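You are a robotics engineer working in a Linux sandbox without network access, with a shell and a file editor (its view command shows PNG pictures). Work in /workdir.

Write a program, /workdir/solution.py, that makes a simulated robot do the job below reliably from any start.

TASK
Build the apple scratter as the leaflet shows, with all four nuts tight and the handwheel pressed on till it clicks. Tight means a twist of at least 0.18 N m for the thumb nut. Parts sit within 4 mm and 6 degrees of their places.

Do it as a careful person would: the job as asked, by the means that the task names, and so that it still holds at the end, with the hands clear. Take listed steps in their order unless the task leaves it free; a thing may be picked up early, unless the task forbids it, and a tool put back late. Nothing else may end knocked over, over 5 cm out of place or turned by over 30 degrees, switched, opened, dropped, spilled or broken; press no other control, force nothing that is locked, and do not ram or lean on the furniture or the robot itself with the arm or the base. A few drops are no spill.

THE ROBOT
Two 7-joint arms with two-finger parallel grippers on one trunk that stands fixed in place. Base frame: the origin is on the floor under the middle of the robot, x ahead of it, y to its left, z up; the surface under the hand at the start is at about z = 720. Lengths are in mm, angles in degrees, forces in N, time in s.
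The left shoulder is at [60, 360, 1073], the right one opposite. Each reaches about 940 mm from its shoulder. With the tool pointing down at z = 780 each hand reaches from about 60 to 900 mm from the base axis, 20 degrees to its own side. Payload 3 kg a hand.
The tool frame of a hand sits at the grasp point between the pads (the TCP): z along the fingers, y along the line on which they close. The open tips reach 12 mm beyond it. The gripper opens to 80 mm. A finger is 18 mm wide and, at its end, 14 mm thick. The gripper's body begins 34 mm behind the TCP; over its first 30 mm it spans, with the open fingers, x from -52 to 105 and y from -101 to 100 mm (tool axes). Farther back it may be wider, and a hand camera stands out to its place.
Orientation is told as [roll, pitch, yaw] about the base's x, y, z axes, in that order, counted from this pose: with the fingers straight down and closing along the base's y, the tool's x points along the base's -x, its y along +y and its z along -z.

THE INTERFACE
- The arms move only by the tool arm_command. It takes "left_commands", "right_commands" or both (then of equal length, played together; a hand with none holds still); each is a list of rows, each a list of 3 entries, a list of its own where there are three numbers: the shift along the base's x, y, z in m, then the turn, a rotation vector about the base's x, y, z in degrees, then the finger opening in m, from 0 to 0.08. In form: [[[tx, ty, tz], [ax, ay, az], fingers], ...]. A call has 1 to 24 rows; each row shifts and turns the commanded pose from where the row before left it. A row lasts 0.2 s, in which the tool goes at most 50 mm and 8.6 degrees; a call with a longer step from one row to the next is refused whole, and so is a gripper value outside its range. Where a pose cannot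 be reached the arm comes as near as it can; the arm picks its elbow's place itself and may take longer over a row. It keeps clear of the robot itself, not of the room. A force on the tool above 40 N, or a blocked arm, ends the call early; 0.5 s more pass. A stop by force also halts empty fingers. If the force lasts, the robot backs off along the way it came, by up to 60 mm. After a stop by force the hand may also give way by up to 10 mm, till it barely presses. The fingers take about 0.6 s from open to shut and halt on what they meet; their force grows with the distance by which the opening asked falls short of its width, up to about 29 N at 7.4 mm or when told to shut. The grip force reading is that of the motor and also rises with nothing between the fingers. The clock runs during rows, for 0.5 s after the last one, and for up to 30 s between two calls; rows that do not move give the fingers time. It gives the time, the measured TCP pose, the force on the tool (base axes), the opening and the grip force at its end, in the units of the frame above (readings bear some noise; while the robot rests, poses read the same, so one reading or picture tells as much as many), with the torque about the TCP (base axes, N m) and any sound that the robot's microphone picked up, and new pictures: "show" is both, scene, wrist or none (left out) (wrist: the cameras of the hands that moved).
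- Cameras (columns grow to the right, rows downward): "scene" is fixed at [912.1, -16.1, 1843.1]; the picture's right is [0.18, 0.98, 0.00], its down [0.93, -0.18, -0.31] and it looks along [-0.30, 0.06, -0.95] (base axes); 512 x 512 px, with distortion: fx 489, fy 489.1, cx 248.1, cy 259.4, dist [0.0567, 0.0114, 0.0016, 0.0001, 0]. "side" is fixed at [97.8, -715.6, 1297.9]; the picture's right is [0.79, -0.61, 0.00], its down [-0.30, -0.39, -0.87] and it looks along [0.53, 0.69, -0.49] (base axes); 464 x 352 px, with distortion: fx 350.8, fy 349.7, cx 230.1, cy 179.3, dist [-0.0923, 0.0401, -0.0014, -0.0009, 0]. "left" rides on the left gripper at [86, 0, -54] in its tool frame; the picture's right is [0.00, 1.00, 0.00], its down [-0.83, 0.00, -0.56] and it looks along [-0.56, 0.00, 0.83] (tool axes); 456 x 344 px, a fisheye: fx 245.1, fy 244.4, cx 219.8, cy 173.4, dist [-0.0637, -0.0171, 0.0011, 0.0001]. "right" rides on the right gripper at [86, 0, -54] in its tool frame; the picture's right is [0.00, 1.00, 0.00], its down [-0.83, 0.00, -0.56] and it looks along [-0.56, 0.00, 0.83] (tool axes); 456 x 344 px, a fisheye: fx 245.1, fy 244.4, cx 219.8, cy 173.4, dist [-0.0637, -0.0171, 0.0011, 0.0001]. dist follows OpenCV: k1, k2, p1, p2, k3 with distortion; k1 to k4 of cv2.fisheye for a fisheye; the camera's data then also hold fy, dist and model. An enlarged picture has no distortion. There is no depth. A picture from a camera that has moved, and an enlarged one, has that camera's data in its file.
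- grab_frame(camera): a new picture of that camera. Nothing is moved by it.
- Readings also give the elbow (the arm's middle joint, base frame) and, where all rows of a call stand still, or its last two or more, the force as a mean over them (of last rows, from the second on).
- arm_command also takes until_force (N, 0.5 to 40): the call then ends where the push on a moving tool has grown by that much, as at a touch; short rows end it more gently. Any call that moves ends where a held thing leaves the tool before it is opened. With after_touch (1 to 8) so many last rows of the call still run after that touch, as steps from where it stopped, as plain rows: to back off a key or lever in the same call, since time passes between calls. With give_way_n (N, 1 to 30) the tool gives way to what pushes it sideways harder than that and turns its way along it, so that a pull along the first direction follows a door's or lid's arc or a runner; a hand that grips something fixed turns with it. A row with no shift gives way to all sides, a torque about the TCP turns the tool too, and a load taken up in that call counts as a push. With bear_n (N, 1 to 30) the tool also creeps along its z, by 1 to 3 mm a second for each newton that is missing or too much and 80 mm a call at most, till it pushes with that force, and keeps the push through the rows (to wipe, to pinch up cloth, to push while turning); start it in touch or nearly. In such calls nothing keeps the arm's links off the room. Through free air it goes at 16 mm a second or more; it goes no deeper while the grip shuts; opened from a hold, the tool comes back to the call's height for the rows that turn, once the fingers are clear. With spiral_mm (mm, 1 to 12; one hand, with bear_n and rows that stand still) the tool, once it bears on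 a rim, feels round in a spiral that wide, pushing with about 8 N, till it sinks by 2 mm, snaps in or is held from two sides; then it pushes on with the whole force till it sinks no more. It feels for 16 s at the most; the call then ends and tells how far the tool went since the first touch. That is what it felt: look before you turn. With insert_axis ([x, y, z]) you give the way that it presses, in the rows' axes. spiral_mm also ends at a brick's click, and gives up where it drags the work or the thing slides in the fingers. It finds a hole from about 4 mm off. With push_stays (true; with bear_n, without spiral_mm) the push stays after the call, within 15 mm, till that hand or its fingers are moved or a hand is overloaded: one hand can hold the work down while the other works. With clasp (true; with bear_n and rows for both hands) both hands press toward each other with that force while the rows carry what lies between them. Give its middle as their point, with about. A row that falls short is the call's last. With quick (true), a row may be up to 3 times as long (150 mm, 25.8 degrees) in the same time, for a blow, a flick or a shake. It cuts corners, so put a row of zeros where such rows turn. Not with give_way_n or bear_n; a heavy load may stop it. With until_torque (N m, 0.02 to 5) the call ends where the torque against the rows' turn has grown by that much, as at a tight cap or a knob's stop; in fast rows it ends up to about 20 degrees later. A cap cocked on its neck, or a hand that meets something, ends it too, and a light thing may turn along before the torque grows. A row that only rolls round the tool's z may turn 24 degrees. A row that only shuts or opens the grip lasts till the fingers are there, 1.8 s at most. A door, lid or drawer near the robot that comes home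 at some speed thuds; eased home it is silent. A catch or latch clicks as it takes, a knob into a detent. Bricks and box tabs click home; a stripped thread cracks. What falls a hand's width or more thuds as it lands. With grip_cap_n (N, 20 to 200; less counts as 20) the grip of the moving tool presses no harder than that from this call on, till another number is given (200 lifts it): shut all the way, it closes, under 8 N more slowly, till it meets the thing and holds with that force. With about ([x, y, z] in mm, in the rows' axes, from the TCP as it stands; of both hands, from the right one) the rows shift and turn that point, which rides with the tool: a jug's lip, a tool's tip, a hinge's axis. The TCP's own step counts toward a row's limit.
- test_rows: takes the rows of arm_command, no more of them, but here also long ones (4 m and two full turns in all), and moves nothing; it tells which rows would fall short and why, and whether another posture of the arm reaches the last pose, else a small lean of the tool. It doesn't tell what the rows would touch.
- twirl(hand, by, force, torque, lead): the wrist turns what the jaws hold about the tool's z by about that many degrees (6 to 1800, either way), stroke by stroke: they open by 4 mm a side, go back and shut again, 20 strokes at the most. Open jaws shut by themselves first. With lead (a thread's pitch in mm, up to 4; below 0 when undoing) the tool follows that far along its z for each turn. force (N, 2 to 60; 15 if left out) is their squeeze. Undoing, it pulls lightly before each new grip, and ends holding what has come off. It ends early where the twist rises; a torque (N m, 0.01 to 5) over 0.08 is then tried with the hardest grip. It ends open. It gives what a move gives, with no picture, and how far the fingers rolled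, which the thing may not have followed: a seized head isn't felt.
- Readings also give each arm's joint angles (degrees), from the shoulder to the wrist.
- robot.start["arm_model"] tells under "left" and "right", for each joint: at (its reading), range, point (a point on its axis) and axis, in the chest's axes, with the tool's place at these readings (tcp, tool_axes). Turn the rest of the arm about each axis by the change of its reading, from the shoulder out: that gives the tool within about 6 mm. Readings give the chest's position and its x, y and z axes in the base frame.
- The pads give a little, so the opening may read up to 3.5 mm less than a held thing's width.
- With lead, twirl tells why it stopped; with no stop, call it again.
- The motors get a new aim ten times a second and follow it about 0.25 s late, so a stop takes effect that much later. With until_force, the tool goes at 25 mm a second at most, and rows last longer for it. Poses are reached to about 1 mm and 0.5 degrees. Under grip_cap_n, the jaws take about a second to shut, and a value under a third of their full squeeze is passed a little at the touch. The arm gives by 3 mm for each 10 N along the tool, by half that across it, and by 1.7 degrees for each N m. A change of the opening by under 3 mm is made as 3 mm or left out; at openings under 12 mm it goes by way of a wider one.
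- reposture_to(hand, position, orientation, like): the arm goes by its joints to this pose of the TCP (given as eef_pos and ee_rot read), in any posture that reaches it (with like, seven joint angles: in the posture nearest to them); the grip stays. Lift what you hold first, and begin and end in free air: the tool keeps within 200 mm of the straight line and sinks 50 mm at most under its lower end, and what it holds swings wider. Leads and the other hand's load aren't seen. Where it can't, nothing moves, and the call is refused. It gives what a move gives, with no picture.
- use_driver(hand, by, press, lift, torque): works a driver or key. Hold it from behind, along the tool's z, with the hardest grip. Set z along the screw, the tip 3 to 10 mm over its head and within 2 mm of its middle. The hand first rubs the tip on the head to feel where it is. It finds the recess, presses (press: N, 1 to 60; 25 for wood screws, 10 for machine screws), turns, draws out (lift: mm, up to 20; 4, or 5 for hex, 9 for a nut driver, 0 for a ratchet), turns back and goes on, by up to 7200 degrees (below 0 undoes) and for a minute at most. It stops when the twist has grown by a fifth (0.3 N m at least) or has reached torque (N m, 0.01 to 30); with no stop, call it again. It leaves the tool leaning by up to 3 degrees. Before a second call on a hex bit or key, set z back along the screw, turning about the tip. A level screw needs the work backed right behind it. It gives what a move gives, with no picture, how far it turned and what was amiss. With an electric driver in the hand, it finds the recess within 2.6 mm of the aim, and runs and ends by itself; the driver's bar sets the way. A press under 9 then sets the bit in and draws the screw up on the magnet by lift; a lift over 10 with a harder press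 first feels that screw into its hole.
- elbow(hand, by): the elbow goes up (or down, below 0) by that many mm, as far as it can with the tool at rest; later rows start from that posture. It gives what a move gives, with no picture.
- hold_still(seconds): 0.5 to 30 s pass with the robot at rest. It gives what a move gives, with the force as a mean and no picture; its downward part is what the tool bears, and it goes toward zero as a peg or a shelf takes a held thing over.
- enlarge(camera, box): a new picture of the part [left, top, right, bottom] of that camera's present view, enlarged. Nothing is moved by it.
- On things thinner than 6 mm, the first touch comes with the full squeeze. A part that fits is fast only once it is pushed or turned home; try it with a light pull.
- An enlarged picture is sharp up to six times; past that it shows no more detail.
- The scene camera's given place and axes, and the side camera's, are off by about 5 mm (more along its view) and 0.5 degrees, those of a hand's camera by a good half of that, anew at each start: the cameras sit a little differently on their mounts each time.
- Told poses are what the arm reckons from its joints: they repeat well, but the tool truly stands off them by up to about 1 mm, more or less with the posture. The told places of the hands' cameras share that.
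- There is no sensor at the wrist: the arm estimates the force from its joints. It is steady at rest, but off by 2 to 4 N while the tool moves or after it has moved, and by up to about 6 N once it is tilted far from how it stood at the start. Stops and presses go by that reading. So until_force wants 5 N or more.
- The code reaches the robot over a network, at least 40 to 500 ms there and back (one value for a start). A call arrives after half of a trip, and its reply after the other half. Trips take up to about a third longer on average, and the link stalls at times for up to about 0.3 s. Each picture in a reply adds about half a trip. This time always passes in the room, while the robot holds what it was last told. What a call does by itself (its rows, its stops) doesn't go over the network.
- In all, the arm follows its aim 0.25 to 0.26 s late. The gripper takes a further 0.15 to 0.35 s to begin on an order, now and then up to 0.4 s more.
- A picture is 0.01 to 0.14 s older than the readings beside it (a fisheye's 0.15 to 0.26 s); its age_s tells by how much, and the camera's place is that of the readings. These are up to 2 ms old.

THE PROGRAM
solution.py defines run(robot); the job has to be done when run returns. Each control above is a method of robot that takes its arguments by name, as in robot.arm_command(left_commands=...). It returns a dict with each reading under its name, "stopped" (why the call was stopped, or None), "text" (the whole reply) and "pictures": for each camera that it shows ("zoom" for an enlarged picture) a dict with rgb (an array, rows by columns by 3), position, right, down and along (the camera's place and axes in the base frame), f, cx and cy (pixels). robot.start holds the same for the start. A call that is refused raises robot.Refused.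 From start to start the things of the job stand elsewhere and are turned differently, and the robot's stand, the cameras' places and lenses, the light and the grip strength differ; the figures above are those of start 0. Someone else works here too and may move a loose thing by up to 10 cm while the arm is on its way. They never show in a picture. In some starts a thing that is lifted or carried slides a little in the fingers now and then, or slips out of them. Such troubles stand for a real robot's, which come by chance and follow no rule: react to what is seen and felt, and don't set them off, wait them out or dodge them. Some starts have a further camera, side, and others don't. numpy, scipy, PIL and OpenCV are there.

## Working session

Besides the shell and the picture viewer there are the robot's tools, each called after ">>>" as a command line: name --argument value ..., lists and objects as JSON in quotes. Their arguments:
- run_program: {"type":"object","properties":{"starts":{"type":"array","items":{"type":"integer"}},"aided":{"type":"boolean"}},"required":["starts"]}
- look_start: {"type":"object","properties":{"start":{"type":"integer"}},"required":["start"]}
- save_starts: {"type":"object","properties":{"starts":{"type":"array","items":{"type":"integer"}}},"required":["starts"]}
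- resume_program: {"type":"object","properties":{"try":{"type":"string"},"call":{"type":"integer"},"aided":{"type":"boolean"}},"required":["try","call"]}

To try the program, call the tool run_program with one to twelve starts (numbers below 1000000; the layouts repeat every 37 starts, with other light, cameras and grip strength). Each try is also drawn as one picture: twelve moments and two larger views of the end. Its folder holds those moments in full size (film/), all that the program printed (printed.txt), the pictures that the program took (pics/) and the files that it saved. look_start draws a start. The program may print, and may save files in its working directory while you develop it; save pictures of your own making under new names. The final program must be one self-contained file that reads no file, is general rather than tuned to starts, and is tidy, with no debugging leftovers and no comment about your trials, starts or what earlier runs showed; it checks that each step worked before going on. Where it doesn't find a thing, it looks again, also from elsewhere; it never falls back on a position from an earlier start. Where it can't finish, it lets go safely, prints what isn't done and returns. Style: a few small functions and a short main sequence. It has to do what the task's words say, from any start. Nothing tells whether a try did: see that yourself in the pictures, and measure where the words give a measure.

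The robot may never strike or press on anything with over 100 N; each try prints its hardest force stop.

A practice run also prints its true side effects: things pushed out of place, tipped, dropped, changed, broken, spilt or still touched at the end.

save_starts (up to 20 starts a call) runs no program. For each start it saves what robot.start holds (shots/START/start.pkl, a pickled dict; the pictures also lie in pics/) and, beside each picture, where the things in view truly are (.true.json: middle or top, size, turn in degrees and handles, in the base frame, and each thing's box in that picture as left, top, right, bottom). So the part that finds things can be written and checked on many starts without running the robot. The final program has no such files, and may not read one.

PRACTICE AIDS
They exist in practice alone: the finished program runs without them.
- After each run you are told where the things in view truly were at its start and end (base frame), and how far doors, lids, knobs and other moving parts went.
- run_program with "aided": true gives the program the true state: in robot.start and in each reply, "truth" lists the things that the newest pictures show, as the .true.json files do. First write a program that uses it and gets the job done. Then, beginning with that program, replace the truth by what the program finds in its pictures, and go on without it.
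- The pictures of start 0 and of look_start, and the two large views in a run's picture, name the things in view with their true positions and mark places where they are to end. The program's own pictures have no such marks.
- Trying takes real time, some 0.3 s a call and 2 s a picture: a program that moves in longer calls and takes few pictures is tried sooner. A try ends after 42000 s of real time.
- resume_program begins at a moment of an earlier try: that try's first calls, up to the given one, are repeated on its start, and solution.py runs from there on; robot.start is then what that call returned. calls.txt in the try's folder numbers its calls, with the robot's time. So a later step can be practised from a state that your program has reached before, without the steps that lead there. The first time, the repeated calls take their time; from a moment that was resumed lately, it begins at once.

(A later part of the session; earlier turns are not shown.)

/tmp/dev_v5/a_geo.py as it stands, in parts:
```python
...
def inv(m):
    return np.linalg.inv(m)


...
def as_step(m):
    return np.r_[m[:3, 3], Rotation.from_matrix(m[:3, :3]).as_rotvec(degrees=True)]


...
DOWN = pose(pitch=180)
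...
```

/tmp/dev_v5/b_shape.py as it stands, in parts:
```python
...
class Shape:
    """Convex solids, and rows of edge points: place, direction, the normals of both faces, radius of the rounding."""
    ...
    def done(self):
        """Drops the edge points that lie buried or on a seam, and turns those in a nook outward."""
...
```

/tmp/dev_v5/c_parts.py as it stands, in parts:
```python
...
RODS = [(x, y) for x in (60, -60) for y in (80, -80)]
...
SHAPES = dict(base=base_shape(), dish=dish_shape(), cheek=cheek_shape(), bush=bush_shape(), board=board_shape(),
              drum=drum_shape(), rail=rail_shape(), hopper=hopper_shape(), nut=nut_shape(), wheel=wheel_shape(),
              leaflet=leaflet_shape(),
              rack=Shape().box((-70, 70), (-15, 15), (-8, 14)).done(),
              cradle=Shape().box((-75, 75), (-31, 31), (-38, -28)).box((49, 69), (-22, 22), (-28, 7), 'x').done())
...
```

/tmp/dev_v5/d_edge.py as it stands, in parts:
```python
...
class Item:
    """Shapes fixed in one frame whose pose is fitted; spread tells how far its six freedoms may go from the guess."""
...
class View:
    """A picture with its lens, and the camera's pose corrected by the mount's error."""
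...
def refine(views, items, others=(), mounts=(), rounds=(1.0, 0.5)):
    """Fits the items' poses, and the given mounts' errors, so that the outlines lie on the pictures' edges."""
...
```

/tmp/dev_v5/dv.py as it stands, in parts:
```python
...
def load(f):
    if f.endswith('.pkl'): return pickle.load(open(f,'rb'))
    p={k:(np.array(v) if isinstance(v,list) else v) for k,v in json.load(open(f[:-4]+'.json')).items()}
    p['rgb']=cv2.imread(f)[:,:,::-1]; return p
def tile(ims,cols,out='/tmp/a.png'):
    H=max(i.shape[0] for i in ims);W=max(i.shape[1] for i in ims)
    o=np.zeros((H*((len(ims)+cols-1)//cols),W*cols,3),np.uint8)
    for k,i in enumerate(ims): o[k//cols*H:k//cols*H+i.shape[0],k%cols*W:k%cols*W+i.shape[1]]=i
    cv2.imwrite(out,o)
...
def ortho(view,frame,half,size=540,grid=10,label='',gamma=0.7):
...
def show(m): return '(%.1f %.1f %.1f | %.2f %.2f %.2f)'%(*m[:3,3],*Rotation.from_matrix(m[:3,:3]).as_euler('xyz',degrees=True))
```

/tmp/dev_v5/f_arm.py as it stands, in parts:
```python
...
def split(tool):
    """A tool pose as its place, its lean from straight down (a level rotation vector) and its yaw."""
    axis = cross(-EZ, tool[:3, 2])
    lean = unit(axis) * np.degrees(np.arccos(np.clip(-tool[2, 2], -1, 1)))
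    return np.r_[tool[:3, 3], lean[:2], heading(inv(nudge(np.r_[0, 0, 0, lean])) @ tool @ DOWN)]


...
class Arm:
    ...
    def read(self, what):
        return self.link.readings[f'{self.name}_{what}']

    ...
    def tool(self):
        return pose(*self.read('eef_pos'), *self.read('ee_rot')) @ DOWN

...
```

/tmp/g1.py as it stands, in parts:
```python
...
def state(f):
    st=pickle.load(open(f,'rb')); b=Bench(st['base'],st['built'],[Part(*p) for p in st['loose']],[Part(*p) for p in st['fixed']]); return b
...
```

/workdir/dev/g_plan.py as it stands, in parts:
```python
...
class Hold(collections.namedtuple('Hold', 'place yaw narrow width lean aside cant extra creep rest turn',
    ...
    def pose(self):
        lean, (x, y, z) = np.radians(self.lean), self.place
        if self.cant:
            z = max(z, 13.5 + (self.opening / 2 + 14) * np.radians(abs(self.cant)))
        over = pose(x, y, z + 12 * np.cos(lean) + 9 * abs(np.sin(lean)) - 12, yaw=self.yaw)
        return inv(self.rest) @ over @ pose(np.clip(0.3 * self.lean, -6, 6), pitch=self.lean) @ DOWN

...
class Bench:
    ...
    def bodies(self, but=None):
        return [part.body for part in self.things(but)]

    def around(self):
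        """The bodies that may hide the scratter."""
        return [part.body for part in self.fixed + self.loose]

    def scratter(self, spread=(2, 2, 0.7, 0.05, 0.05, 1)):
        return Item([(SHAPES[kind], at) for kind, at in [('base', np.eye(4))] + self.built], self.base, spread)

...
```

View /tmp/a.png

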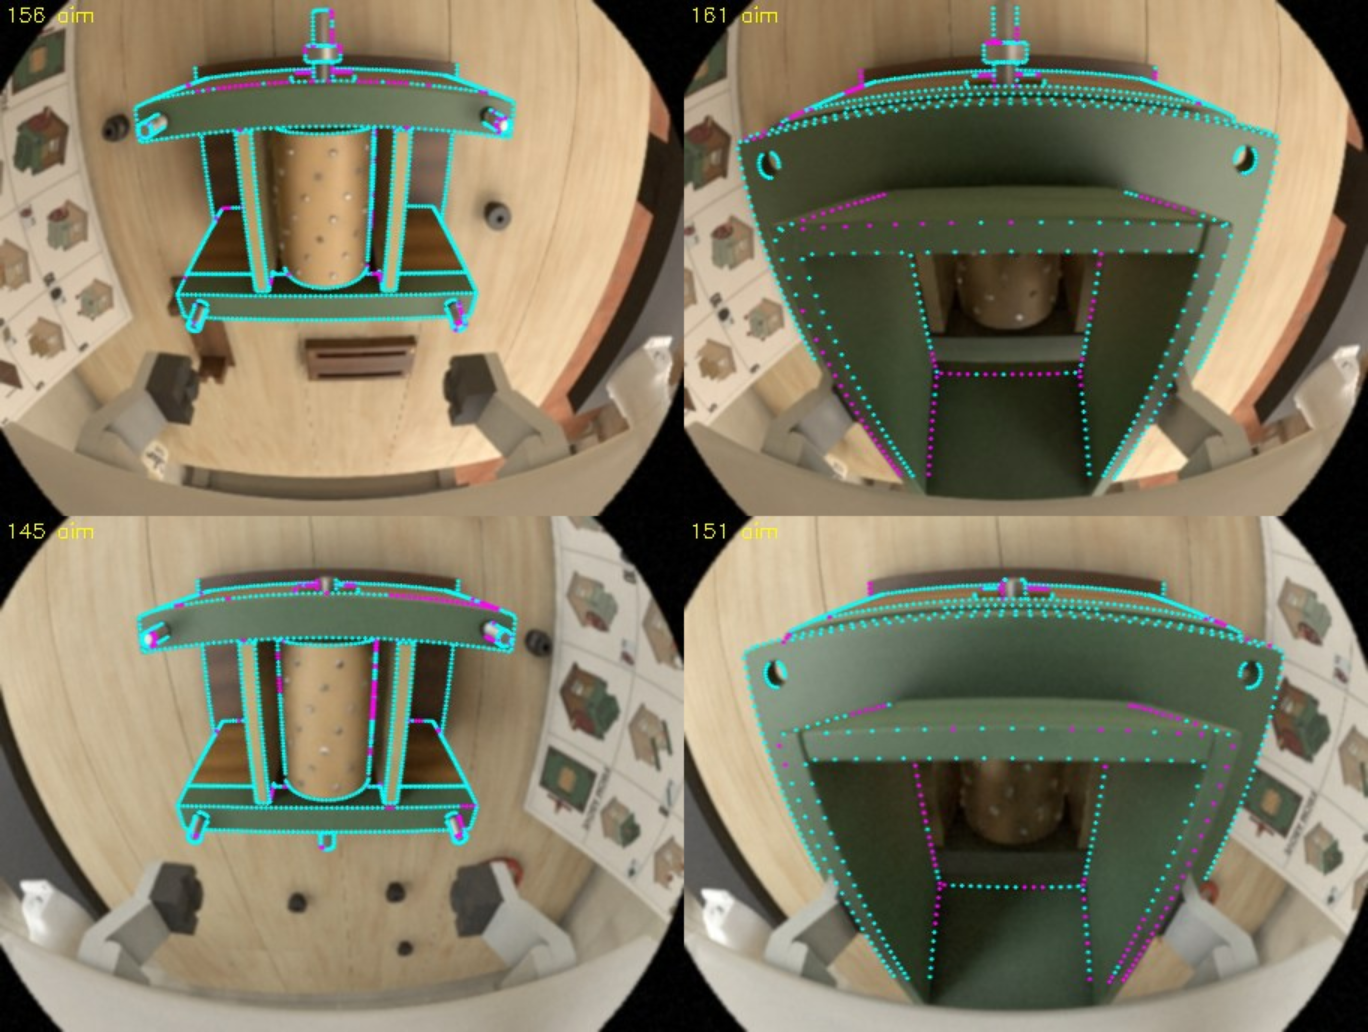

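```bash
cd /workdir; ls runs/028_start26/pics | sed -n '1,5p'; ls runs/028_start26/pics | wc -l; grep -n "calibrate\|FOUND" runs/028_start26/log.txt | cut -c1-200 | head -20; grep -A12 "FIT hopper" runs/028_start26/log.txt | head -14 | cut -c1-200;  ls runs/028_start26/pics | grep -E "^1(08|09|10)"; cat runs/028_start26/printed.txt | tail -5 | cut -c1-600
```

```text
000_left.json
000_left.png
000_right.json
000_right.png
000_scene.json
1312
1:[50 95s]    #1 calibrate [-0.52  5.29  0.    0.   -0.    0.01] m=0.71/5.21 [-0.86 -0.49  1.78  0.11  0.04  0.09] [ 2.95 -1.15 -1.61 -0.2   0.22  0.24]
2:[55 104s] FOUND [] built 0 base (684.0 -38.1 718.5 | 0.0 0.0 -91.2) hopper(693,-376,14) cheek(649,163,91) cheek(594,85,-97) dish(402,177,74) board(650,209,-0) board(651,249,-0) drum(842,174,-90) rai
16:[134 299s] FOUND [] built 0 base (684.4 -37.9 718.5 | 0.0 0.0 -91.2) hopper(693,-376,14) cheek(649,163,91) cheek(594,85,-97) dish(402,177,74) board(650,209,-0) board(651,249,-0) drum(842,174,-90) r
28:[203 475s] FOUND [] built 0 base (684.5 -38.5 718.5 | 0.0 0.0 -91.3) hopper(693,-376,14) cheek(649,163,91) cheek(594,85,-97) dish(402,177,74) board(650,209,-0) board(651,249,-0) drum(842,174,-90) r
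66:[345 798s] FOUND [] built 2 base (684.8 -38.8 719.3 | 0.0 0.0 -91.3) hopper(693,-376,14) board(650,209,-0) board(651,249,-0) drum(842,174,-90) rail(529,-183,178) wheel(941,-371,144) bush(796,-228,1
75:[396 915s] FOUND [] built 2 base (684.9 -38.0 719.0 | 0.0 0.0 -91.4) hopper(693,-376,14) board(650,209,-0) board(651,249,-0) rail(529,-183,178) wheel(941,-371,144) bush(796,-228,19) bush(463,-456,4
88:[468 1080s] FOUND [] built 2 base (685.0 -38.7 719.0 | 0.0 0.0 -91.3) hopper(693,-376,14) board(650,209,-0) board(651,249,-0) rail(529,-183,178) wheel(941,-371,144) bush(796,-228,19) bush(463,-456,
133:[645 1479s] FOUND [] built 5 base (684.9 -39.1 718.9 | 0.0 0.0 -91.3) hopper(693,-376,14) board(651,249,-0) rail(529,-183,178) wheel(941,-371,144) nut(522,25,-0) rail(420,-80,0) nut(884,-80,-143) 
194:[883 2056s] FOUND [] built 8 base (684.9 -39.1 718.7 | 0.0 0.0 -91.2) hopper(693,-376,14) wheel(941,-371,144) nut(522,25,-0) rail(420,-80,0) nut(884,-80,-143) nut(485,321,180) nut(640,-201,45) rai
320:[1220 2769s] FOUND [] built 10 base (685.2 -38.9 719.0 | 0.0 0.0 -91.1) wheel(941,-371,144) nut(522,25,-0) nut(884,-80,-143) nut(485,321,180) nut(640,-201,45) hopper(693,-376,14) leaflet(940,35,-2
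330:[1272 2889s] FOUND [] built 10 base (685.6 -38.3 718.8 | 0.0 0.0 -91.1) wheel(941,-371,144) nut(522,25,-0) nut(884,-80,-143) nut(485,321,180) nut(640,-201,45) hopper(771,-272,38) leaflet(940,35,-2
341:[1325 3019s] FOUND [] built 10 base (685.2 -38.6 719.0 | 0.0 0.0 -91.1) nut(522,25,-0) nut(884,-80,-143) nut(485,321,180) nut(640,-201,45) hopper(771,-272,38) wheel(844,-471,146) leaflet(940,35,-2
349:[1376 3122s] FOUND [] built 10 base (685.1 -38.6 718.5 | 0.0 0.0 -91.1) nut(522,25,-0) nut(884,-80,-143) nut(485,321,180) nut(640,-201,45) wheel(844,-471,146) hopper(770,-269,38) leaflet(940,35,-2
357:[1427 3221s] FOUND [] built 10 base (685.0 -38.9 719.0 | 0.0 0.0 -91.1) nut(522,25,-0) nut(884,-80,-143) nut(485,321,180) nut(640,-201,45) wheel(844,-471,146) hopper(767,-262,35) leaflet(940,35,-2
365:[1475 3324s] FOUND [] built 10 base (685.6 -38.3 718.8 | 0.0 0.0 -91.1) nut(522,25,-0) nut(884,-80,-143) nut(485,321,180) nut(640,-201,45) wheel(844,-471,146) hopper(767,-266,37) leaflet(940,35,-2
421:[1618 3591s] FOUND [] built 10 base (685.3 -38.6 718.8 | 0.0 0.0 -91.1) nut(522,25,-0) nut(884,-80,-143) nut(485,321,180) nut(640,-201,45) wheel(844,-471,146) hopper(767,-265,-143) leaflet(940,35,
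482:[1842 4028s] FOUND [] built 10 base (685.0 -38.8 718.8 | 0.0 0.0 -91.1) nut(522,25,-0) nut(884,-80,-143) nut(485,321,180) nut(640,-201,45) wheel(844,-471,146) hopper(768,-265,37) leaflet(940,35,-2
543:[2039 4412s] FOUND [] built 10 base (685.4 -38.7 718.7 | 0.0 0.0 -91.1) nut(522,25,-0) nut(884,-80,-143) nut(485,321,180) nut(640,-201,45) wheel(844,-471,146) hopper(769,-264,-144) leaflet(940,35,
601:[2204 4740s] FOUND [] built 10 base (685.7 -38.3 718.8 | 0.0 0.0 -91.1) nut(522,25,-0) nut(884,-80,-143) nut(485,321,180) nut(640,-201,45) wheel(844,-471,146) hopper(769,-265,-144) leaflet(940,35,
[1080 2506s] FIT hopper right score 7.5 from (692.6 -376.2 719.4 | -0.0 -0.0 13.8) tool (692.6 -376.2 769.4 | -0.0 -0.0 13.8) open 80 l0 o0 c0 t0 to (684.8 -38.2 860.5 | 0.0 0.0 88.6)
[1088 2530s]    #156 aim [-0.7  -0.07 -1.17 -0.01 -0.02  0.23] m=0.79/0.20
[1092 2538s]    #157 sight [ 0.11  0.64 -0.56 -0.   -0.    0.06] m=0.74/0.51
[1099 2551s]    #158 feel gap 78.1 [ 1.05  0.31  0.65  0.09 -0.32  0.08] m=0.58/0.47 [ 0.91  0.37  0.72  0.11 -0.22  0.05] m=0.58/0.47
[1105 2565s]    #159 feel gap 78.0 [0.15 0.37 0.24 0.23 0.35 0.14] m=0.71/0.47 [0.15 0.37 0.24 0.23 0.35 0.14] m=0.71/0.47
[1107 2568s]    #160 aim [ 0.18  0.62  0.04 -0.   -0.   -0.02] m=0.70/0.05 [-0.42 -0.07 -0.05  0.01 -0.08 -0.  ] m=0.71/0.47
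[1111 2577s]    #161 aim [ 0.11  0.13 -0.02 -0.    0.    0.  ] m=0.74/0.06 [ 0.3   0.01 -0.04 -0.01  0.05  0.01] m=0.72/0.47
[1113 2580s]    #162 aim [ 0.    0.1  -0.05 -0.    0.01 -0.08] m=0.76/0.05 [ 0.09  0.02 -0.05 -0.01  0.02 -0.03] m=0.71/0.47
[1118 2592s]       arm_command in ['carry_out', 'insert'] STOP stopped in row 5 (right hand): the force on the tool changed by as much as was asked; the commanded pose now lies on the row's line, as f
[1119 2592s]    #163 feel gap 78.0 [-0.21 -0.3   0.08 -0.01  0.12  0.09] m=0.71/0.47 [-0.21 -0.3   0.08 -0.01  0.12  0.09] m=0.71/0.47
[1119 2592s]       off seat [ 0.13  0.38 18.28 -0.11  0.14  0.07] F [-2.4, -0.4, -1.0]
[1119 2592s]       off seat [ 0.13  0.38 18.28 -0.11  0.14  0.07] F [-2.4, -0.4, -1.0]
[1121 2594s]    #164 feel gap 78.0 [ 0.11  0.02 -0.3  -0.02 -0.16  0.02] m=0.72/0.47 [ 0.11  0.02 -0.3  -0.02 -0.16  0.02] m=0.72/0.47
--
1083_right.json
1083_right.png
1086_zoom.json
1086_zoom.png
1088_zoom.json
1088_zoom.png
1092_right.json
1092_right.png
1093_right.json
1093_right.png
1096_zoom.json
1096_zoom.png
1098_zoom.json
1098_zoom.png
1102_right.json
1102_right.png
Trouble: the hopper does not go in
Trouble: the hopper does not go in
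Trouble: the hopper does not go in
Trouble: the hopper does not go in
Not done: hopper, nut, nut, nut, nut, wheel
```

```bash
cd /workdir; cat dev/xdbg.py; grep -l "state_" dev/*.py /tmp/*.py | head -20; ls runs | head -40 | tr '\n' ' '; cat runs/028_start26/pics/000_right.json
```

```text
import pickle, time
np.set_printoptions(suppress=True,precision=2,linewidth=200)
def show(m): return '(%.1f %.1f %.1f | %.2f %.2f %.2f)'%(*m[:3,3],*Rotation.from_matrix(m[:3,:3]).as_euler('xyz',degrees=True))
def draw(view,items,others=(),scale=1,label='',gamma=0.75):
    im=(255*(view.rgb[:,:,::-1]/255)**gamma).astype(np.uint8).copy()
    if scale!=1: im=cv2.resize(im,None,fx=scale,fy=scale,interpolation=cv2.INTER_CUBIC)
    for e in gather([view],items,others,2):
        w=e.nearest(np.zeros(e.count),max(0.4,e.pixel))[1]
        for q,k in zip((view.project(e.points)+.5)*scale-.5,w):
            cv2.circle(im,(int(q[0]*16),int(q[1]*16)),12,(255,255,0) if k>.4 else (255,0,255),-1,cv2.LINE_AA,4)
    cv2.putText(im,label,(3,28),0,.45,(0,255,255))
    return im
_n=[0]
def dump(name,view,items=(),others=()):
    _n[0]+=1
    cv2.imwrite(f'd{_n[0]:03d}_{name}.png',draw(view,list(items),others))
_call=Link.call
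def _logged(self,name,**a):
    r=_call(self,name,**a)
    self.count=getattr(self,'count',0)+1
    known=('stops so far','taken','stopped','text','time_s','truth','pictures','chest position','chest axes')
    skip=('eef_pos','ee_rot','_force','ft_torque','finger_gap','joint angles','_elbow','mean force',"about the tool's z of")
    extra={k:v for k,v in r.items() if k not in known and not k.startswith('stopped') and not k.endswith(skip)}
    if name not in('enlarge','test_rows') and (r.get('stopped') or extra): print(f'   [{self.count}] {name} stopped={str(r.get("stopped"))[:70]} {extra}')
    return r
Link.call=_logged
def st(arm,tag=''):
    print(f'   {tag} #{arm.link.count} t={arm.link.readings["time_s"]} {arm.name} {show(arm.tool@DOWN)} F={arm.read("force")} T={arm.read("ft_torque")} gap={arm.read("finger_gap")} grip={arm.read("grip_force")}')
dev/x2.py
dev/x2a.py
dev/xlog.py
/tmp/q.py
/tmp/t2.py
003_start1 004_start1 005_start1 006_start1 007_start1 008_start1 009_start1 010_start1 011_start1 012_start1 013_start1 014_start1 015_start1 016_start1 017_start0 017_start11 017_start16 017_start22 018_start1 018_start14 018_start15 018_start2 018_start26 018_start3 018_start33 018_start4 018_start5 018_start6 018_start7 018_start9 019_start0 020_start1 020_start16 021_start1 022_start37 022_start40 022_start41 022_start43 022_start44 022_start45 {"position": [366.4, -263.0, 1124.3], "right": [0.0029, 1.0, 0.0002], "down": [0.826, -0.0025, 0.5637], "along": [0.5636, -0.0015, -0.826], "f": 245.1, "cx": 219.8, "cy": 173.4, "fy": 244.4, "dist": [-0.0637, -0.0171, 0.0011, 0.0001], "model": "fisheye", "age_s": 0.241}
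```

```bash
cd /workdir; cat > /tmp/h1.py <<'E'
exec(open('/workdir/dev/dv.py').read()); exec(open('/tmp/g1.py').read())
run='028_start26'; st=pickle.load(open(f'/workdir/runs/{run}/state_1080.pkl','rb')); b=state(f'/workdir/runs/{run}/state_1080.pkl')
print([as_step(m) for m in st['mounts']],np.median(st['shifts'][1],0),np.std(st['shifts'][1],0))
names=sorted(glob.glob(f'/workdir/runs/{run}/pics/1[01]??_*.png')); print([n.split('/')[-1][:-4] for n in names][20:70])
E
python3 /tmp/h1.py; grep -n "grab_frame\|enlarge" runs/028_start26/calls.txt | sed -n '/^108[0-9]/,/^1125/p' | head -20
```

```text
[array([-0.86, -0.49,  1.78,  0.11,  0.04,  0.09]), array([ 2.95, -1.15, -1.61, -0.2 ,  0.22,  0.24])] [1.07 0.64 0.17] [0.17 0.21 0.24]
['1083_right', '1086_zoom', '1088_zoom', '1092_right', '1093_right', '1096_zoom', '1098_zoom', '1102_right', '1113_zoom', '1123_zoom', '1129_zoom', '1132_left', '1137_left', '1140_left', '1143_zoom', '1145_zoom', '1148_left', '1157_right', '1161_zoom', '1168_right', '1174_right', '1176_right', '1180_right', '1182_right', '1188_right', '1190_right', '1195_right']
1080:1080 2505.9 s grab_frame
1088:1088 2530.6 s grab_frame
1092:1092 2537.9 s enlarge
1099:1099 2551.5 s grab_frame
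1105:1105 2565.6 s grab_frame
1107:1107 2568.7 s grab_frame
1111:1111 2576.9 s grab_frame
1113:1113 2580.1 s grab_frame
1119:1119 2592.4 s grab_frame
1121:1121 2594.4 s grab_frame
1126:1126 2604.8 s grab_frame
1131:1131 2615.3 s grab_frame
1137:1137 2627.7 s grab_frame
1139:1139 2629.7 s grab_frame
1141:1141 2632.8 s grab_frame
1146:1146 2643.3 s grab_frame
1151:1151 2653.2 s grab_frame
1153:1153 2655.1 s grab_frame
1156:1156 2660.7 s grab_frame
1157:1157 2661.4 s grab_frame
```

```bash
cd /workdir; cat >> /tmp/g1.py <<'E'
def pics_of(run):
    calls=[int(l.split()[0]) for l in open(f'/workdir/runs/{run}/calls.txt') if 'grab_frame' in l or 'enlarge' in l]
    files=sorted((f for f in glob.glob(f'/workdir/runs/{run}/pics/*.png') if not f.split('/')[-1].startswith('000_')),key=lambda f:int(f.split('/')[-1].split('_')[0]))
    assert len(calls)==len(files),(len(calls),len(files))
    return dict(zip(calls,files))
def view_at(f,mount,shift,gap):
    p=load(f); p['position']=p['position']-shift; return View(p,mount,gap)
E
cat > /tmp/h1.py <<'E'
exec(open('/workdir/dev/dv.py').read()); exec(open('/tmp/g1.py').read())
run='028_start26'; st=pickle.load(open(f'/workdir/runs/{run}/state_1080.pkl','rb')); b=state(f'/workdir/runs/{run}/state_1080.pkl')
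P=pics_of(run); m=Item([],np.eye(4),(3,3,3,.4,.4,.4)); m.pose=st['mounts'][1]; sh=np.median(st['shifts'][1],0)
ims=[]
for c in (1088,1113,1119,1137,1151):
    v=view_at(P[c],m,sh,78 if c>1090 else 80); print(c,P[c][-14:],show(inv(b.base)@v.tool@DOWN))
    row=[ortho(v,b.base@pose(x,y,161 if c==1088 else 169),12,200,4,f'{c} {x} {y}') for x,y in RODS]
    ims+=row
tile(ims,8)
v=view_at(P[1088],m,sh,80)
for spread in ((2,2,.7,.05,.05,1),(3,3,3,.05,.05,1),(3,3,3,1,1,1)):
    s=b.scratter(spread); refine([v],[s],b.around(),rounds=(2,1,.6,.6)); print(as_step(inv(b.base)@s.pose),s.match)
s=b.scratter(); refine([v],[s],b.around(),rounds=(2,1,.6,.6))
for kind,at in b.built:
    if kind in('rail','cheek','board'):
        it=Item([(SHAPES[kind],np.eye(4))],s.pose@at,(2,2,.01,.01,.01,1)); refine([v],[it],[x for x in s.bodies if not np.allclose(x[1],it.pose)],rounds=(2,1,.6)); print(kind,as_step(inv(s.pose)@it.pose),'%.2f'%it.match)
rod=Shape(1.0,1.0).rod((0,0,142),(0,0,161),3.95).done()
for x,y in RODS:
    it=Item([(rod,np.eye(4))],s.pose@pose(x,y),(2,2,.01,.01,.01,0)); refine([v],[it],s.bodies[1:],rounds=(1.5,1,.6)); print('rod',as_step(inv(s.pose)@it.pose)[:2],'%.2f'%it.match)
E
python3 /tmp/h1.py
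```

```text
1088 1157_right.png (0.2 -0.2 252.0 | -0.35 0.02 179.83)
1113 1182_right.png (-1.3 1.6 217.0 | 0.28 0.12 -179.98)
1119 1188_right.png (-1.5 0.9 211.2 | 0.07 0.06 -179.82)
1137 1206_right.png (-1.7 0.6 210.8 | -0.11 -0.10 -179.64)
1151 1220_right.png (-2.3 1.0 211.5 | 0.26 -0.14 -179.58)
[-0.7  -0.07 -1.16 -0.01 -0.02  0.22] 0.7869009651203566
[-0.75 -0.06 -1.3  -0.01 -0.02  0.23] 0.7878070667578075
[-0.56 -0.15 -1.29 -0.06 -0.14  0.23] 0.7923483938400826
cheek [-59.84   0.11  20.     0.    -0.   179.92] 0.86
cheek [60.04 -0.13 20.    0.   -0.   -0.17] 0.92
board [ 0.02 37.89 60.    0.    0.   -0.27] 0.93
board [ -0.45 -37.84  60.     0.    -0.    -0.15] 0.84
rail [ 59.8   -0.17 120.    -0.     0.     0.31] 0.78
rail [ -59.83    0.06  120.      0.      0.   -179.92] 0.91
rod [59.39 80.44] 0.82
rod [ 60.99 -79.26] 0.63
rod [-60.36  79.49] 0.77
rod [-61.26 -81.47] 0.67
```

View /tmp/a.png

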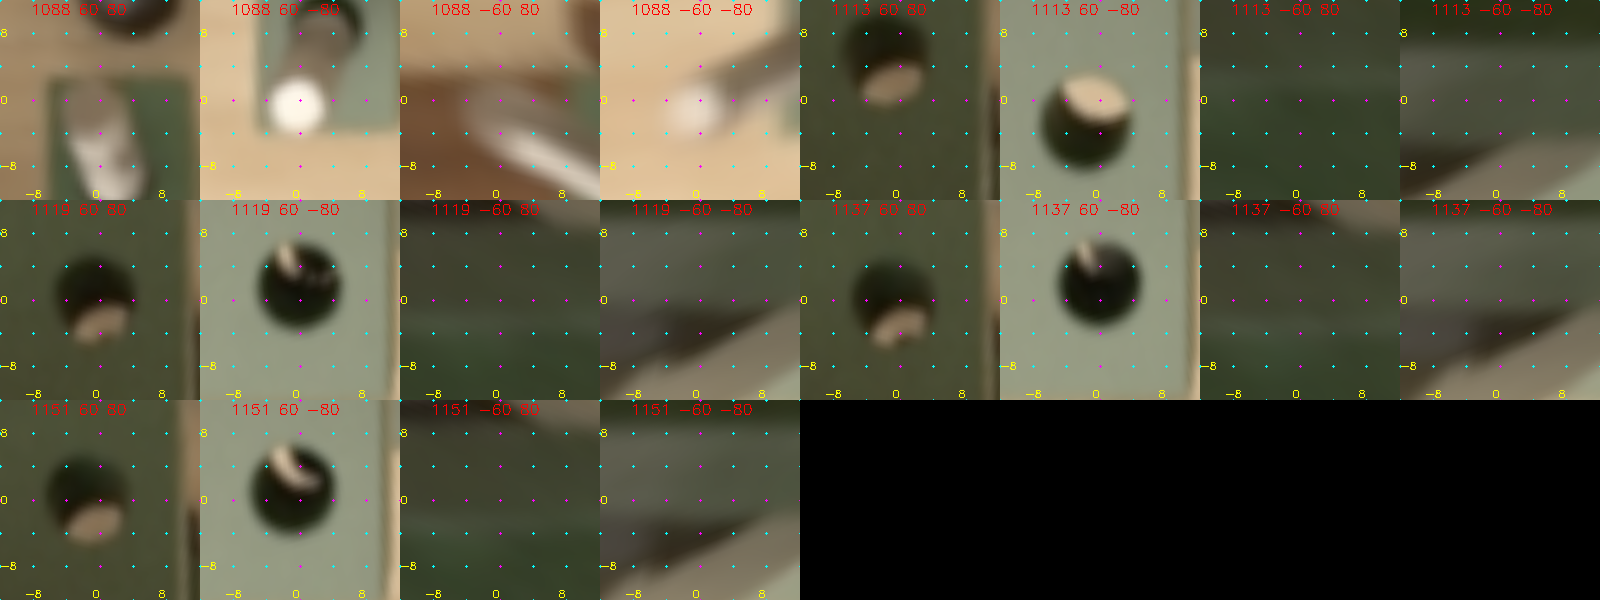

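```bash
cd /workdir; python3 /tmp/steps.py 028_start18 | cut -c1-520 | head -34; python3 /tmp/steps.py 028_start13 028_start4 028_start5 | grep -E "==|does not get|turned|STOP:r. the force" | cut -c1-330
```

```text
== 028_start18
54 94s S nut l 10.2 | sight 0.84 f.93 f.91 | sight 0.87
76 157s S nut l 9.9 | sight 0.86 f.91 f.94 S | sight 0.88
97 201s S nut l 9.2 | sight 0.83 f.90 STOP:None heard thud F [0.3, 1.1, {SLIP nut 9 (68} !!harness slip {BEST nut (738.3 38.5 728.5 | -0.0 -67.0 176.5) m=0.03/1.35} {BEST nut (931.4 309.6 728.5 | 0.0 -67.0 65.8) m=0.02/1.68} {BEST nut (759.1 117.8 728.5 | -0.0 -67.0 -3.3) m=0.04/1.09} {BEST nut (928.6 -679.0 720.0 | -0.0 -0.0 0.0) m=0.02/1.26} {BEST nut (773.9 -673.0 732.8 | -88.6 -90.0 0.0) m=0.01/1.80} {BEST nut (854.9 -637.8 720.0 | 0.0 0.0 -0.0) m=0.02/1.17}
243 532s S wheel r 6.4 | sight 0.81 f.79 {SLIP wheel 17 } !!harness slip {BEST nut (531.1 -626.2 732.9 | 64.1 -90.0 0.0) m=0.03/1.71} {BEST nut (698.3 -649.6 728.5 | -0.0 -67.0 -88.4) m=0.01/1.52} {BEST nut (659.6 405.5 740.9 | -0.0 -67.0 -177.3) m=0.01/1.33} {BEST wheel (848.4 -350.9 720.1 | 0.0 0.0 -109.5) m=0.75/1.92} {BEST nut (853.7 -637.9 720.0 | 0.0 0.0 -0.0) m=0.02/1.18} {BEST nut (950.1 -647.0 728.4 | 0.0 -67.0 -71.0) m=0.12/1.60} {BEST nut (510.7 -626.5 742.0 | -180.0 -0.0 12.0) m=0.01/1.88}
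400 891s S bush l 2.5 | sight 0.92 f.95(2.0) f.97 | sight 0.92
429 966s F dish l 5.8 | sight 0.78 f.83 {drift -11 -> -} f.90 a.79 a.79 a.77 f.92 <1.1> f.91 <0.7> seen 0.88 0.5 -0.8 -0.1
477 1062s F cheek l 3.4 | sight 0.89 f.91 f.88 a.73 a.76 a.76 S f.87 <140.7> <140.7> f.87 a.74 a.73 f.87 <137.0> S f.89 <1.2> seen 0.87 0.8 -0.4 0.1
525 1148s F cheek l 7.4 | sight 0.91 f.91 {SLIP cheek 8 (} !!harness slip {drift 38 -> 1 } {BEST cheek (564.8 221.5 730.2 | 88.8 -90.0 -161.2) m=0.84/1.24} {BEST nut (581.2 142.7 851.2 | -0.0 -67.0 91.1) m=0.00/1.22} {BEST nut (576.2 396.0 753.0 | 90.8 -90.0 0.0) m=0.03/0.40} {BEST nut (851.7 -639.7 732.8 | -89.0 -90.0 0.0) m=0.03/1.72} {BEST nut (648.7 332.7 728.4 | 0.0 -67.0 17.5) m=0.06/0.77} {BEST nut (621.1 154.9 846.7 | 174.8 -90.0 0.0) m=0.01/1.65} {BEST nut (808.0 -633.4 720.0 | -0.0 0.0 -0.0) m=0.01/1.27}
672 1480s S nut l 11.0 | sight 0.83 f.91 f.92 S | sight 0.86
699 1553s D cheek l 5.3 | sight 0.87 S {BEAR [425.8, 2} | sight 0.42 !!the cheek is not where it was {BEST cheek (563.2 220.6 730.0 | -72.4 -90.0 0.0) m=0.85/1.26} {BEST nut (649.8 148.9 849.9 | -0.0 -67.0 -4.0) m=0.01/1.69} {BEST nut (924.9 312.5 732.9 | -175.7 -90.0 0.0) m=0.04/1.55} {BEST nut (677.2 386.4 728.4 | 0.0 -67.0 45.7) m=0.04/0.64} {drift 37 -> 1 } {BEST nut (623.5 162.1 851.1 | 0.0 -67.0 76.6) m=0.01/1.09} {BEST nut (924.8 -689.0 728.5 | -0.0 -67.0 -81.2) m=0.02/1.71} {BEST nut (771.0 -663.0 728.5 | 0
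852 1918s D cheek l 5.7 | sight 0.90 S {BEAR [463.7, 2} | sight 0.90
863 1972s S rail r 9.3 {drift 29 -> 1 } | sight 0.90 f.97 f.95 S | sight 0.91
892 2047s D cheek l 5.4 | sight 0.92 S {BEAR [317.0, 2} | sight 0.07 !!the cheek is not where it was {drift 44 -> 0 } {drift -12 -> -} {BEST cheek (518.7 209.3 730.3 | -71.9 -90.0 0.0) m=0.85/1.27} {BEST nut (614.4 152.6 834.1 | 0.0 0.0 -0.0) m=0.00/1.54} {BEST nut (524.8 -630.6 720.0 | 0.0 -0.0 -0.0) m=0.01/1.45} {BEST nut (915.5 -676.8 728.5 | 0.0 -67.0 178.1) m=0.03/1.36} {drift 38 -> 0 } {BEST nut (609.0 121.4 856.6 | -0.0 -67.0 87.9) m=0.01/1.06} {BEST nut (891.1 100.3 742.0 | -180.0 -0.0 122.7) m=0.03/1.89} {
1059 2435s D cheek l 5.3 | sight 0.91 S {BEAR [353.4, 2} | sight 0.43 !!the cheek is not where it was {drift 45 -> 1 } {BEST cheek (470.2 196.3 730.1 | -72.3 -90.0 0.0) m=0.85/1.25} {drift -41 -> -} {BEST nut (226.3 45.0 728.4 | -0.0 -67.0 -178.4) m=0.07/1.57} {BEST nut (625.3 114.6 855.9 | -0.0 -67.0 75.2) m=0.02/1.11} {BEST nut (587.3 144.1 743.1 | -6.6 -90.0 0.0) m=0.04/0.40} {BEST nut (863.1 -633.6 720.0 | 0.0 0.0 0.0) m=0.03/1.19} {BEST nut (881.4 87.1 728.6 | 0.0 -67.0 -174.6) m=0.04/1.35} {BEST nut (578.9 11
1217 2813s S cheek r 4.3 {drift 32 -> 0 } | sight 0.88 f.92 f.88 S | sight 0.89
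1242 2885s F cheek l 8.2 !!the left hand falls short {BEST nut (760.2 -643.5 732.8 | -140.7 -90.0 0.0) m=0.01/1.48} {BEST nut (913.7 -670.9 728.5 | -0.0 -67.0 -112.0) m=0.02/1.46} {BEST nut (883.9 65.1 728.4 | -0.0 -67.0 -175.3) m=0.06/1.09} {BEST nut (823.3 -636.0 720.0 | -0.0 -0.0 -0.0) m=0.01/1.27} {BEST nut (881.6 -653.8 742.0 | -180.0 0.0 148.0) m=0.01/1.54} {BEST nut (630.3 44.3 756.9 | -97.3 -90.0 0.0) m=0.04/1.27}
1389 3217s F cheek l 8.0 !!the left hand falls short {BEST nut (931.0 310.7 728.5 | 0.0 -67.0 65.3) m=0.07/1.68} {BEST nut (680.1 372.2 732.9 | 0.2 -90.0 0.0) m=0.03/0.88} {BEST nut (709.1 -639.0 732.8 | -101.2 -90.0 0.0) m=0.00/1.76} {BEST nut (796.9 -674.9 732.8 | -89.1 -90.0 0.0) m=0.01/1.79} {drift 37 -> 1 } {BEST nut (620.4 163.2 850.5 | -0.0 -67.0 86.9) m=0.00/1.08} {BEST nut (731.2 -689.2 732.8 | -91.1 -90.0 0.0) m=0.01/1.80}
1524 3555s F cheek r 7.3 | sight 0.86 f.50 f.46(8.1) a.72 a.73 a.76 f.49(2.0) f.49 <138.3> <138.3> f.50 a.77 a.77 f.50 <140.1> S f.51(17.1) <125.3> <125.3> f.52(1.5) a.74 a.74 f.73(15.8) f.75 <139.2> <139.2> f.75 a.77 a.77 S f.75 <140.2> <140.2> f.75 a.75 a.75 S f.75 <140.6> <140.6> f.77 a.74 a.75 f.76 <139.9> S f.74 <139.7> <139.7> f.76 !!the cheek does not go in f.82(3.4) S STOP:r7 the arm was blocked; the  !!the right hand was stopped: stopped in row 7  {drift 79 -> 6 } {drift -13 -> -} {BEST cheek (441.1 90.2 8
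1813 4177s F cheek r 7.3 | sight 0.95 f.92 f.90 a.77 a.76 a.77 f.90 <137.3> f.89 <0.4> seen 0.84 -0.1 -0.4 0.1
1863 4300s F bush l 4.8 | sight 0.91 f.90 f.90 a.76 a.73 a.72 f.90 <21.7> f.98 <-0.5> seen 0.82 0.5 0.0 -0.7
1909 4388s F bush r 3.4 | sight 0.03 !!the bush is not where it was {drift -39 -> -} {BEST bush (409.5 -403.5 720.9 | -0.0 0.0 29.7) m=0.77/1.67} {drift 41 -> 1 } {BEST nut (584.1 135.9 840.9 | 0.0 -67.0 86.1) m=0.01/1.19} {BEST nut (859.2 -639.7 742.0 | -180.0 0.0 105.3) m=0.04/1.54} {BEST nut (808.5 -639.3 732.8 | -88.7 -90.0 0.0) m=0.03/1.79} {BEST nut (912.0 -657.5 732.8 | 109.3 -90.0 0.0) m=0.04/1.54} {BEST nut (750.2 -643.8 732.8 | -141.4 -90.0 0.0) m=0.00/1.48} {BEST nut (894.8 63.8 742.1 | -180.0 -0.0 14.7)
2061 4744s F bush r 3.6 | sight 0.91 f.91 f.91 a.70 a.70 a.69 f.89 <22.1> S f.98 <0.8> seen 0.83 0.9 -0.1 -0.8
2100 4830s F board l 6.6 | sight 0.30 !!the board is not where it was {drift 27 -> 27} {BEST board (600.1 360.7 736.1 | 10.5 0.5 179.8) m=0.71/1.29} {BEST nut (597.7 120.3 852.6 | -48.7 -90.0 0.0) m=0.00/1.51} {BEST nut (583.8 379.8 754.4 | 180.0 0.0 -96.0) m=0.02/0.36} {BEST nut (860.6 -638.8 742.0 | 180.0 0.0 -20.0) m=0.02/1.55} {BEST nut (637.8 147.3 853.3 | -180.0 -0.0 64.0) m=0.01/1.72} {BEST nut (809.9 -647.2 732.7 | -89.3 -90.0 0.0) m=0.01/1.71} {BEST nut (758.8 -643.4 732.8 | -140.5 -90.0 0.0) m=0.01/1.47} 
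== 028_start13
171 363s S nut r -4.5 | sight 0.70 S S !!the hand does not get at the nut {BEST nut (743.2 25.9 741.8 | -180.0 -0.0 -52.0) m=0.65/1.60}
228 463s S nut r 1.1 | sight 0.68 S S !!the hand does not get at the nut {BEST nut (742.8 26.2 742.3 | -180.0 -0.0 -28.0) m=0.64/1.62}
289 593s S nut r -4.4 | sight 0.72 S S !!the hand does not get at the nut {BEST nut (742.6 26.6 741.9 | 180.0 -0.0 92.0) m=0.65/1.60}
347 710s S nut r -5.0 | sight 0.66 S S !!the hand does not get at the nut {BEST nut (742.3 25.7 741.9 | -180.0 -0.0 -154.7) m=0.59/1.56}
551 1110s S nut r -1.7 | sight 0.70 S S !!the hand does not get at the nut {BEST nut (741.0 25.9 741.8 | 180.0 0.0 125.3) m=0.65/1.52}
606 1221s S nut r -1.7 | sight 0.66 S S !!the hand does not get at the nut {BEST nut (742.4 25.5 742.0 | 180.0 0.0 100.0) m=0.64/1.54}
664 1338s S nut r -5.7 | sight 0.70 S S !!the hand does not get at the nut {BEST nut (742.8 25.8 741.9 | -180.0 0.0 -140.0) m=0.66/1.55}
807 1617s F bush l 5.9 | sight 0.87 f.84 f.89 a.75 a.76 a.75 f.90 <22.1> f.00 !!the bush has turned in the fingers f.84(1.5) S | sight 0.88
938 1846s F bush l 5.9 {drift 26 -> 26} {drift 27 -> 2 } | sight 0.89 f.90 f.91 a.74 a.72 a.72 f.91 <22.1> S f.00 !!the bush has turned in the fingers f.90 S | sight 0.90
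1013 1995s F bush l 5.9 {drift 23 -> 23} {drift 25 -> 2 } | sight 0.90 f.89 f.90 a.74 a.72 a.74 f.96(1.5) <21.9> S f.00 !!the bush has turned in the fingers STOP:r3 the held thing left the t !!the left hand was stopped: stopped in row 3 ( S {BEST bush (502.6 -121.8 720.4 | -0.0 0.0 11.4) m=0.74/1.49}
== 028_start4
168 391s F dish l 4.7 | sight 0.74 S S !!the hand does not get at the dish {BEST dish (483.4 532.6 721.0 | -0.0 0.0 123.6) m=0.86/2.06}
== 028_start5
1218 2304s F hopper r 6.6 a.75 | sight 0.75 STOP:r7 the force on the tool pas !!the right hand was stopped: stopped in row 7  {BEST hopper (623.9 -272.0 720.0 | 0.0 0.0 173.2) m=0.74/1.63}
1271 2388s F hopper r 6.6 a.76 | sight 0.74 f.32(5.4) !!the hopper has turned in the fingers f.34(5.1) !!the hopper has turned in the fingers S {BEST hopper (623.9 -271.6 719.7 | 0.0 0.0 173.6) m=0.73/1.61}
```

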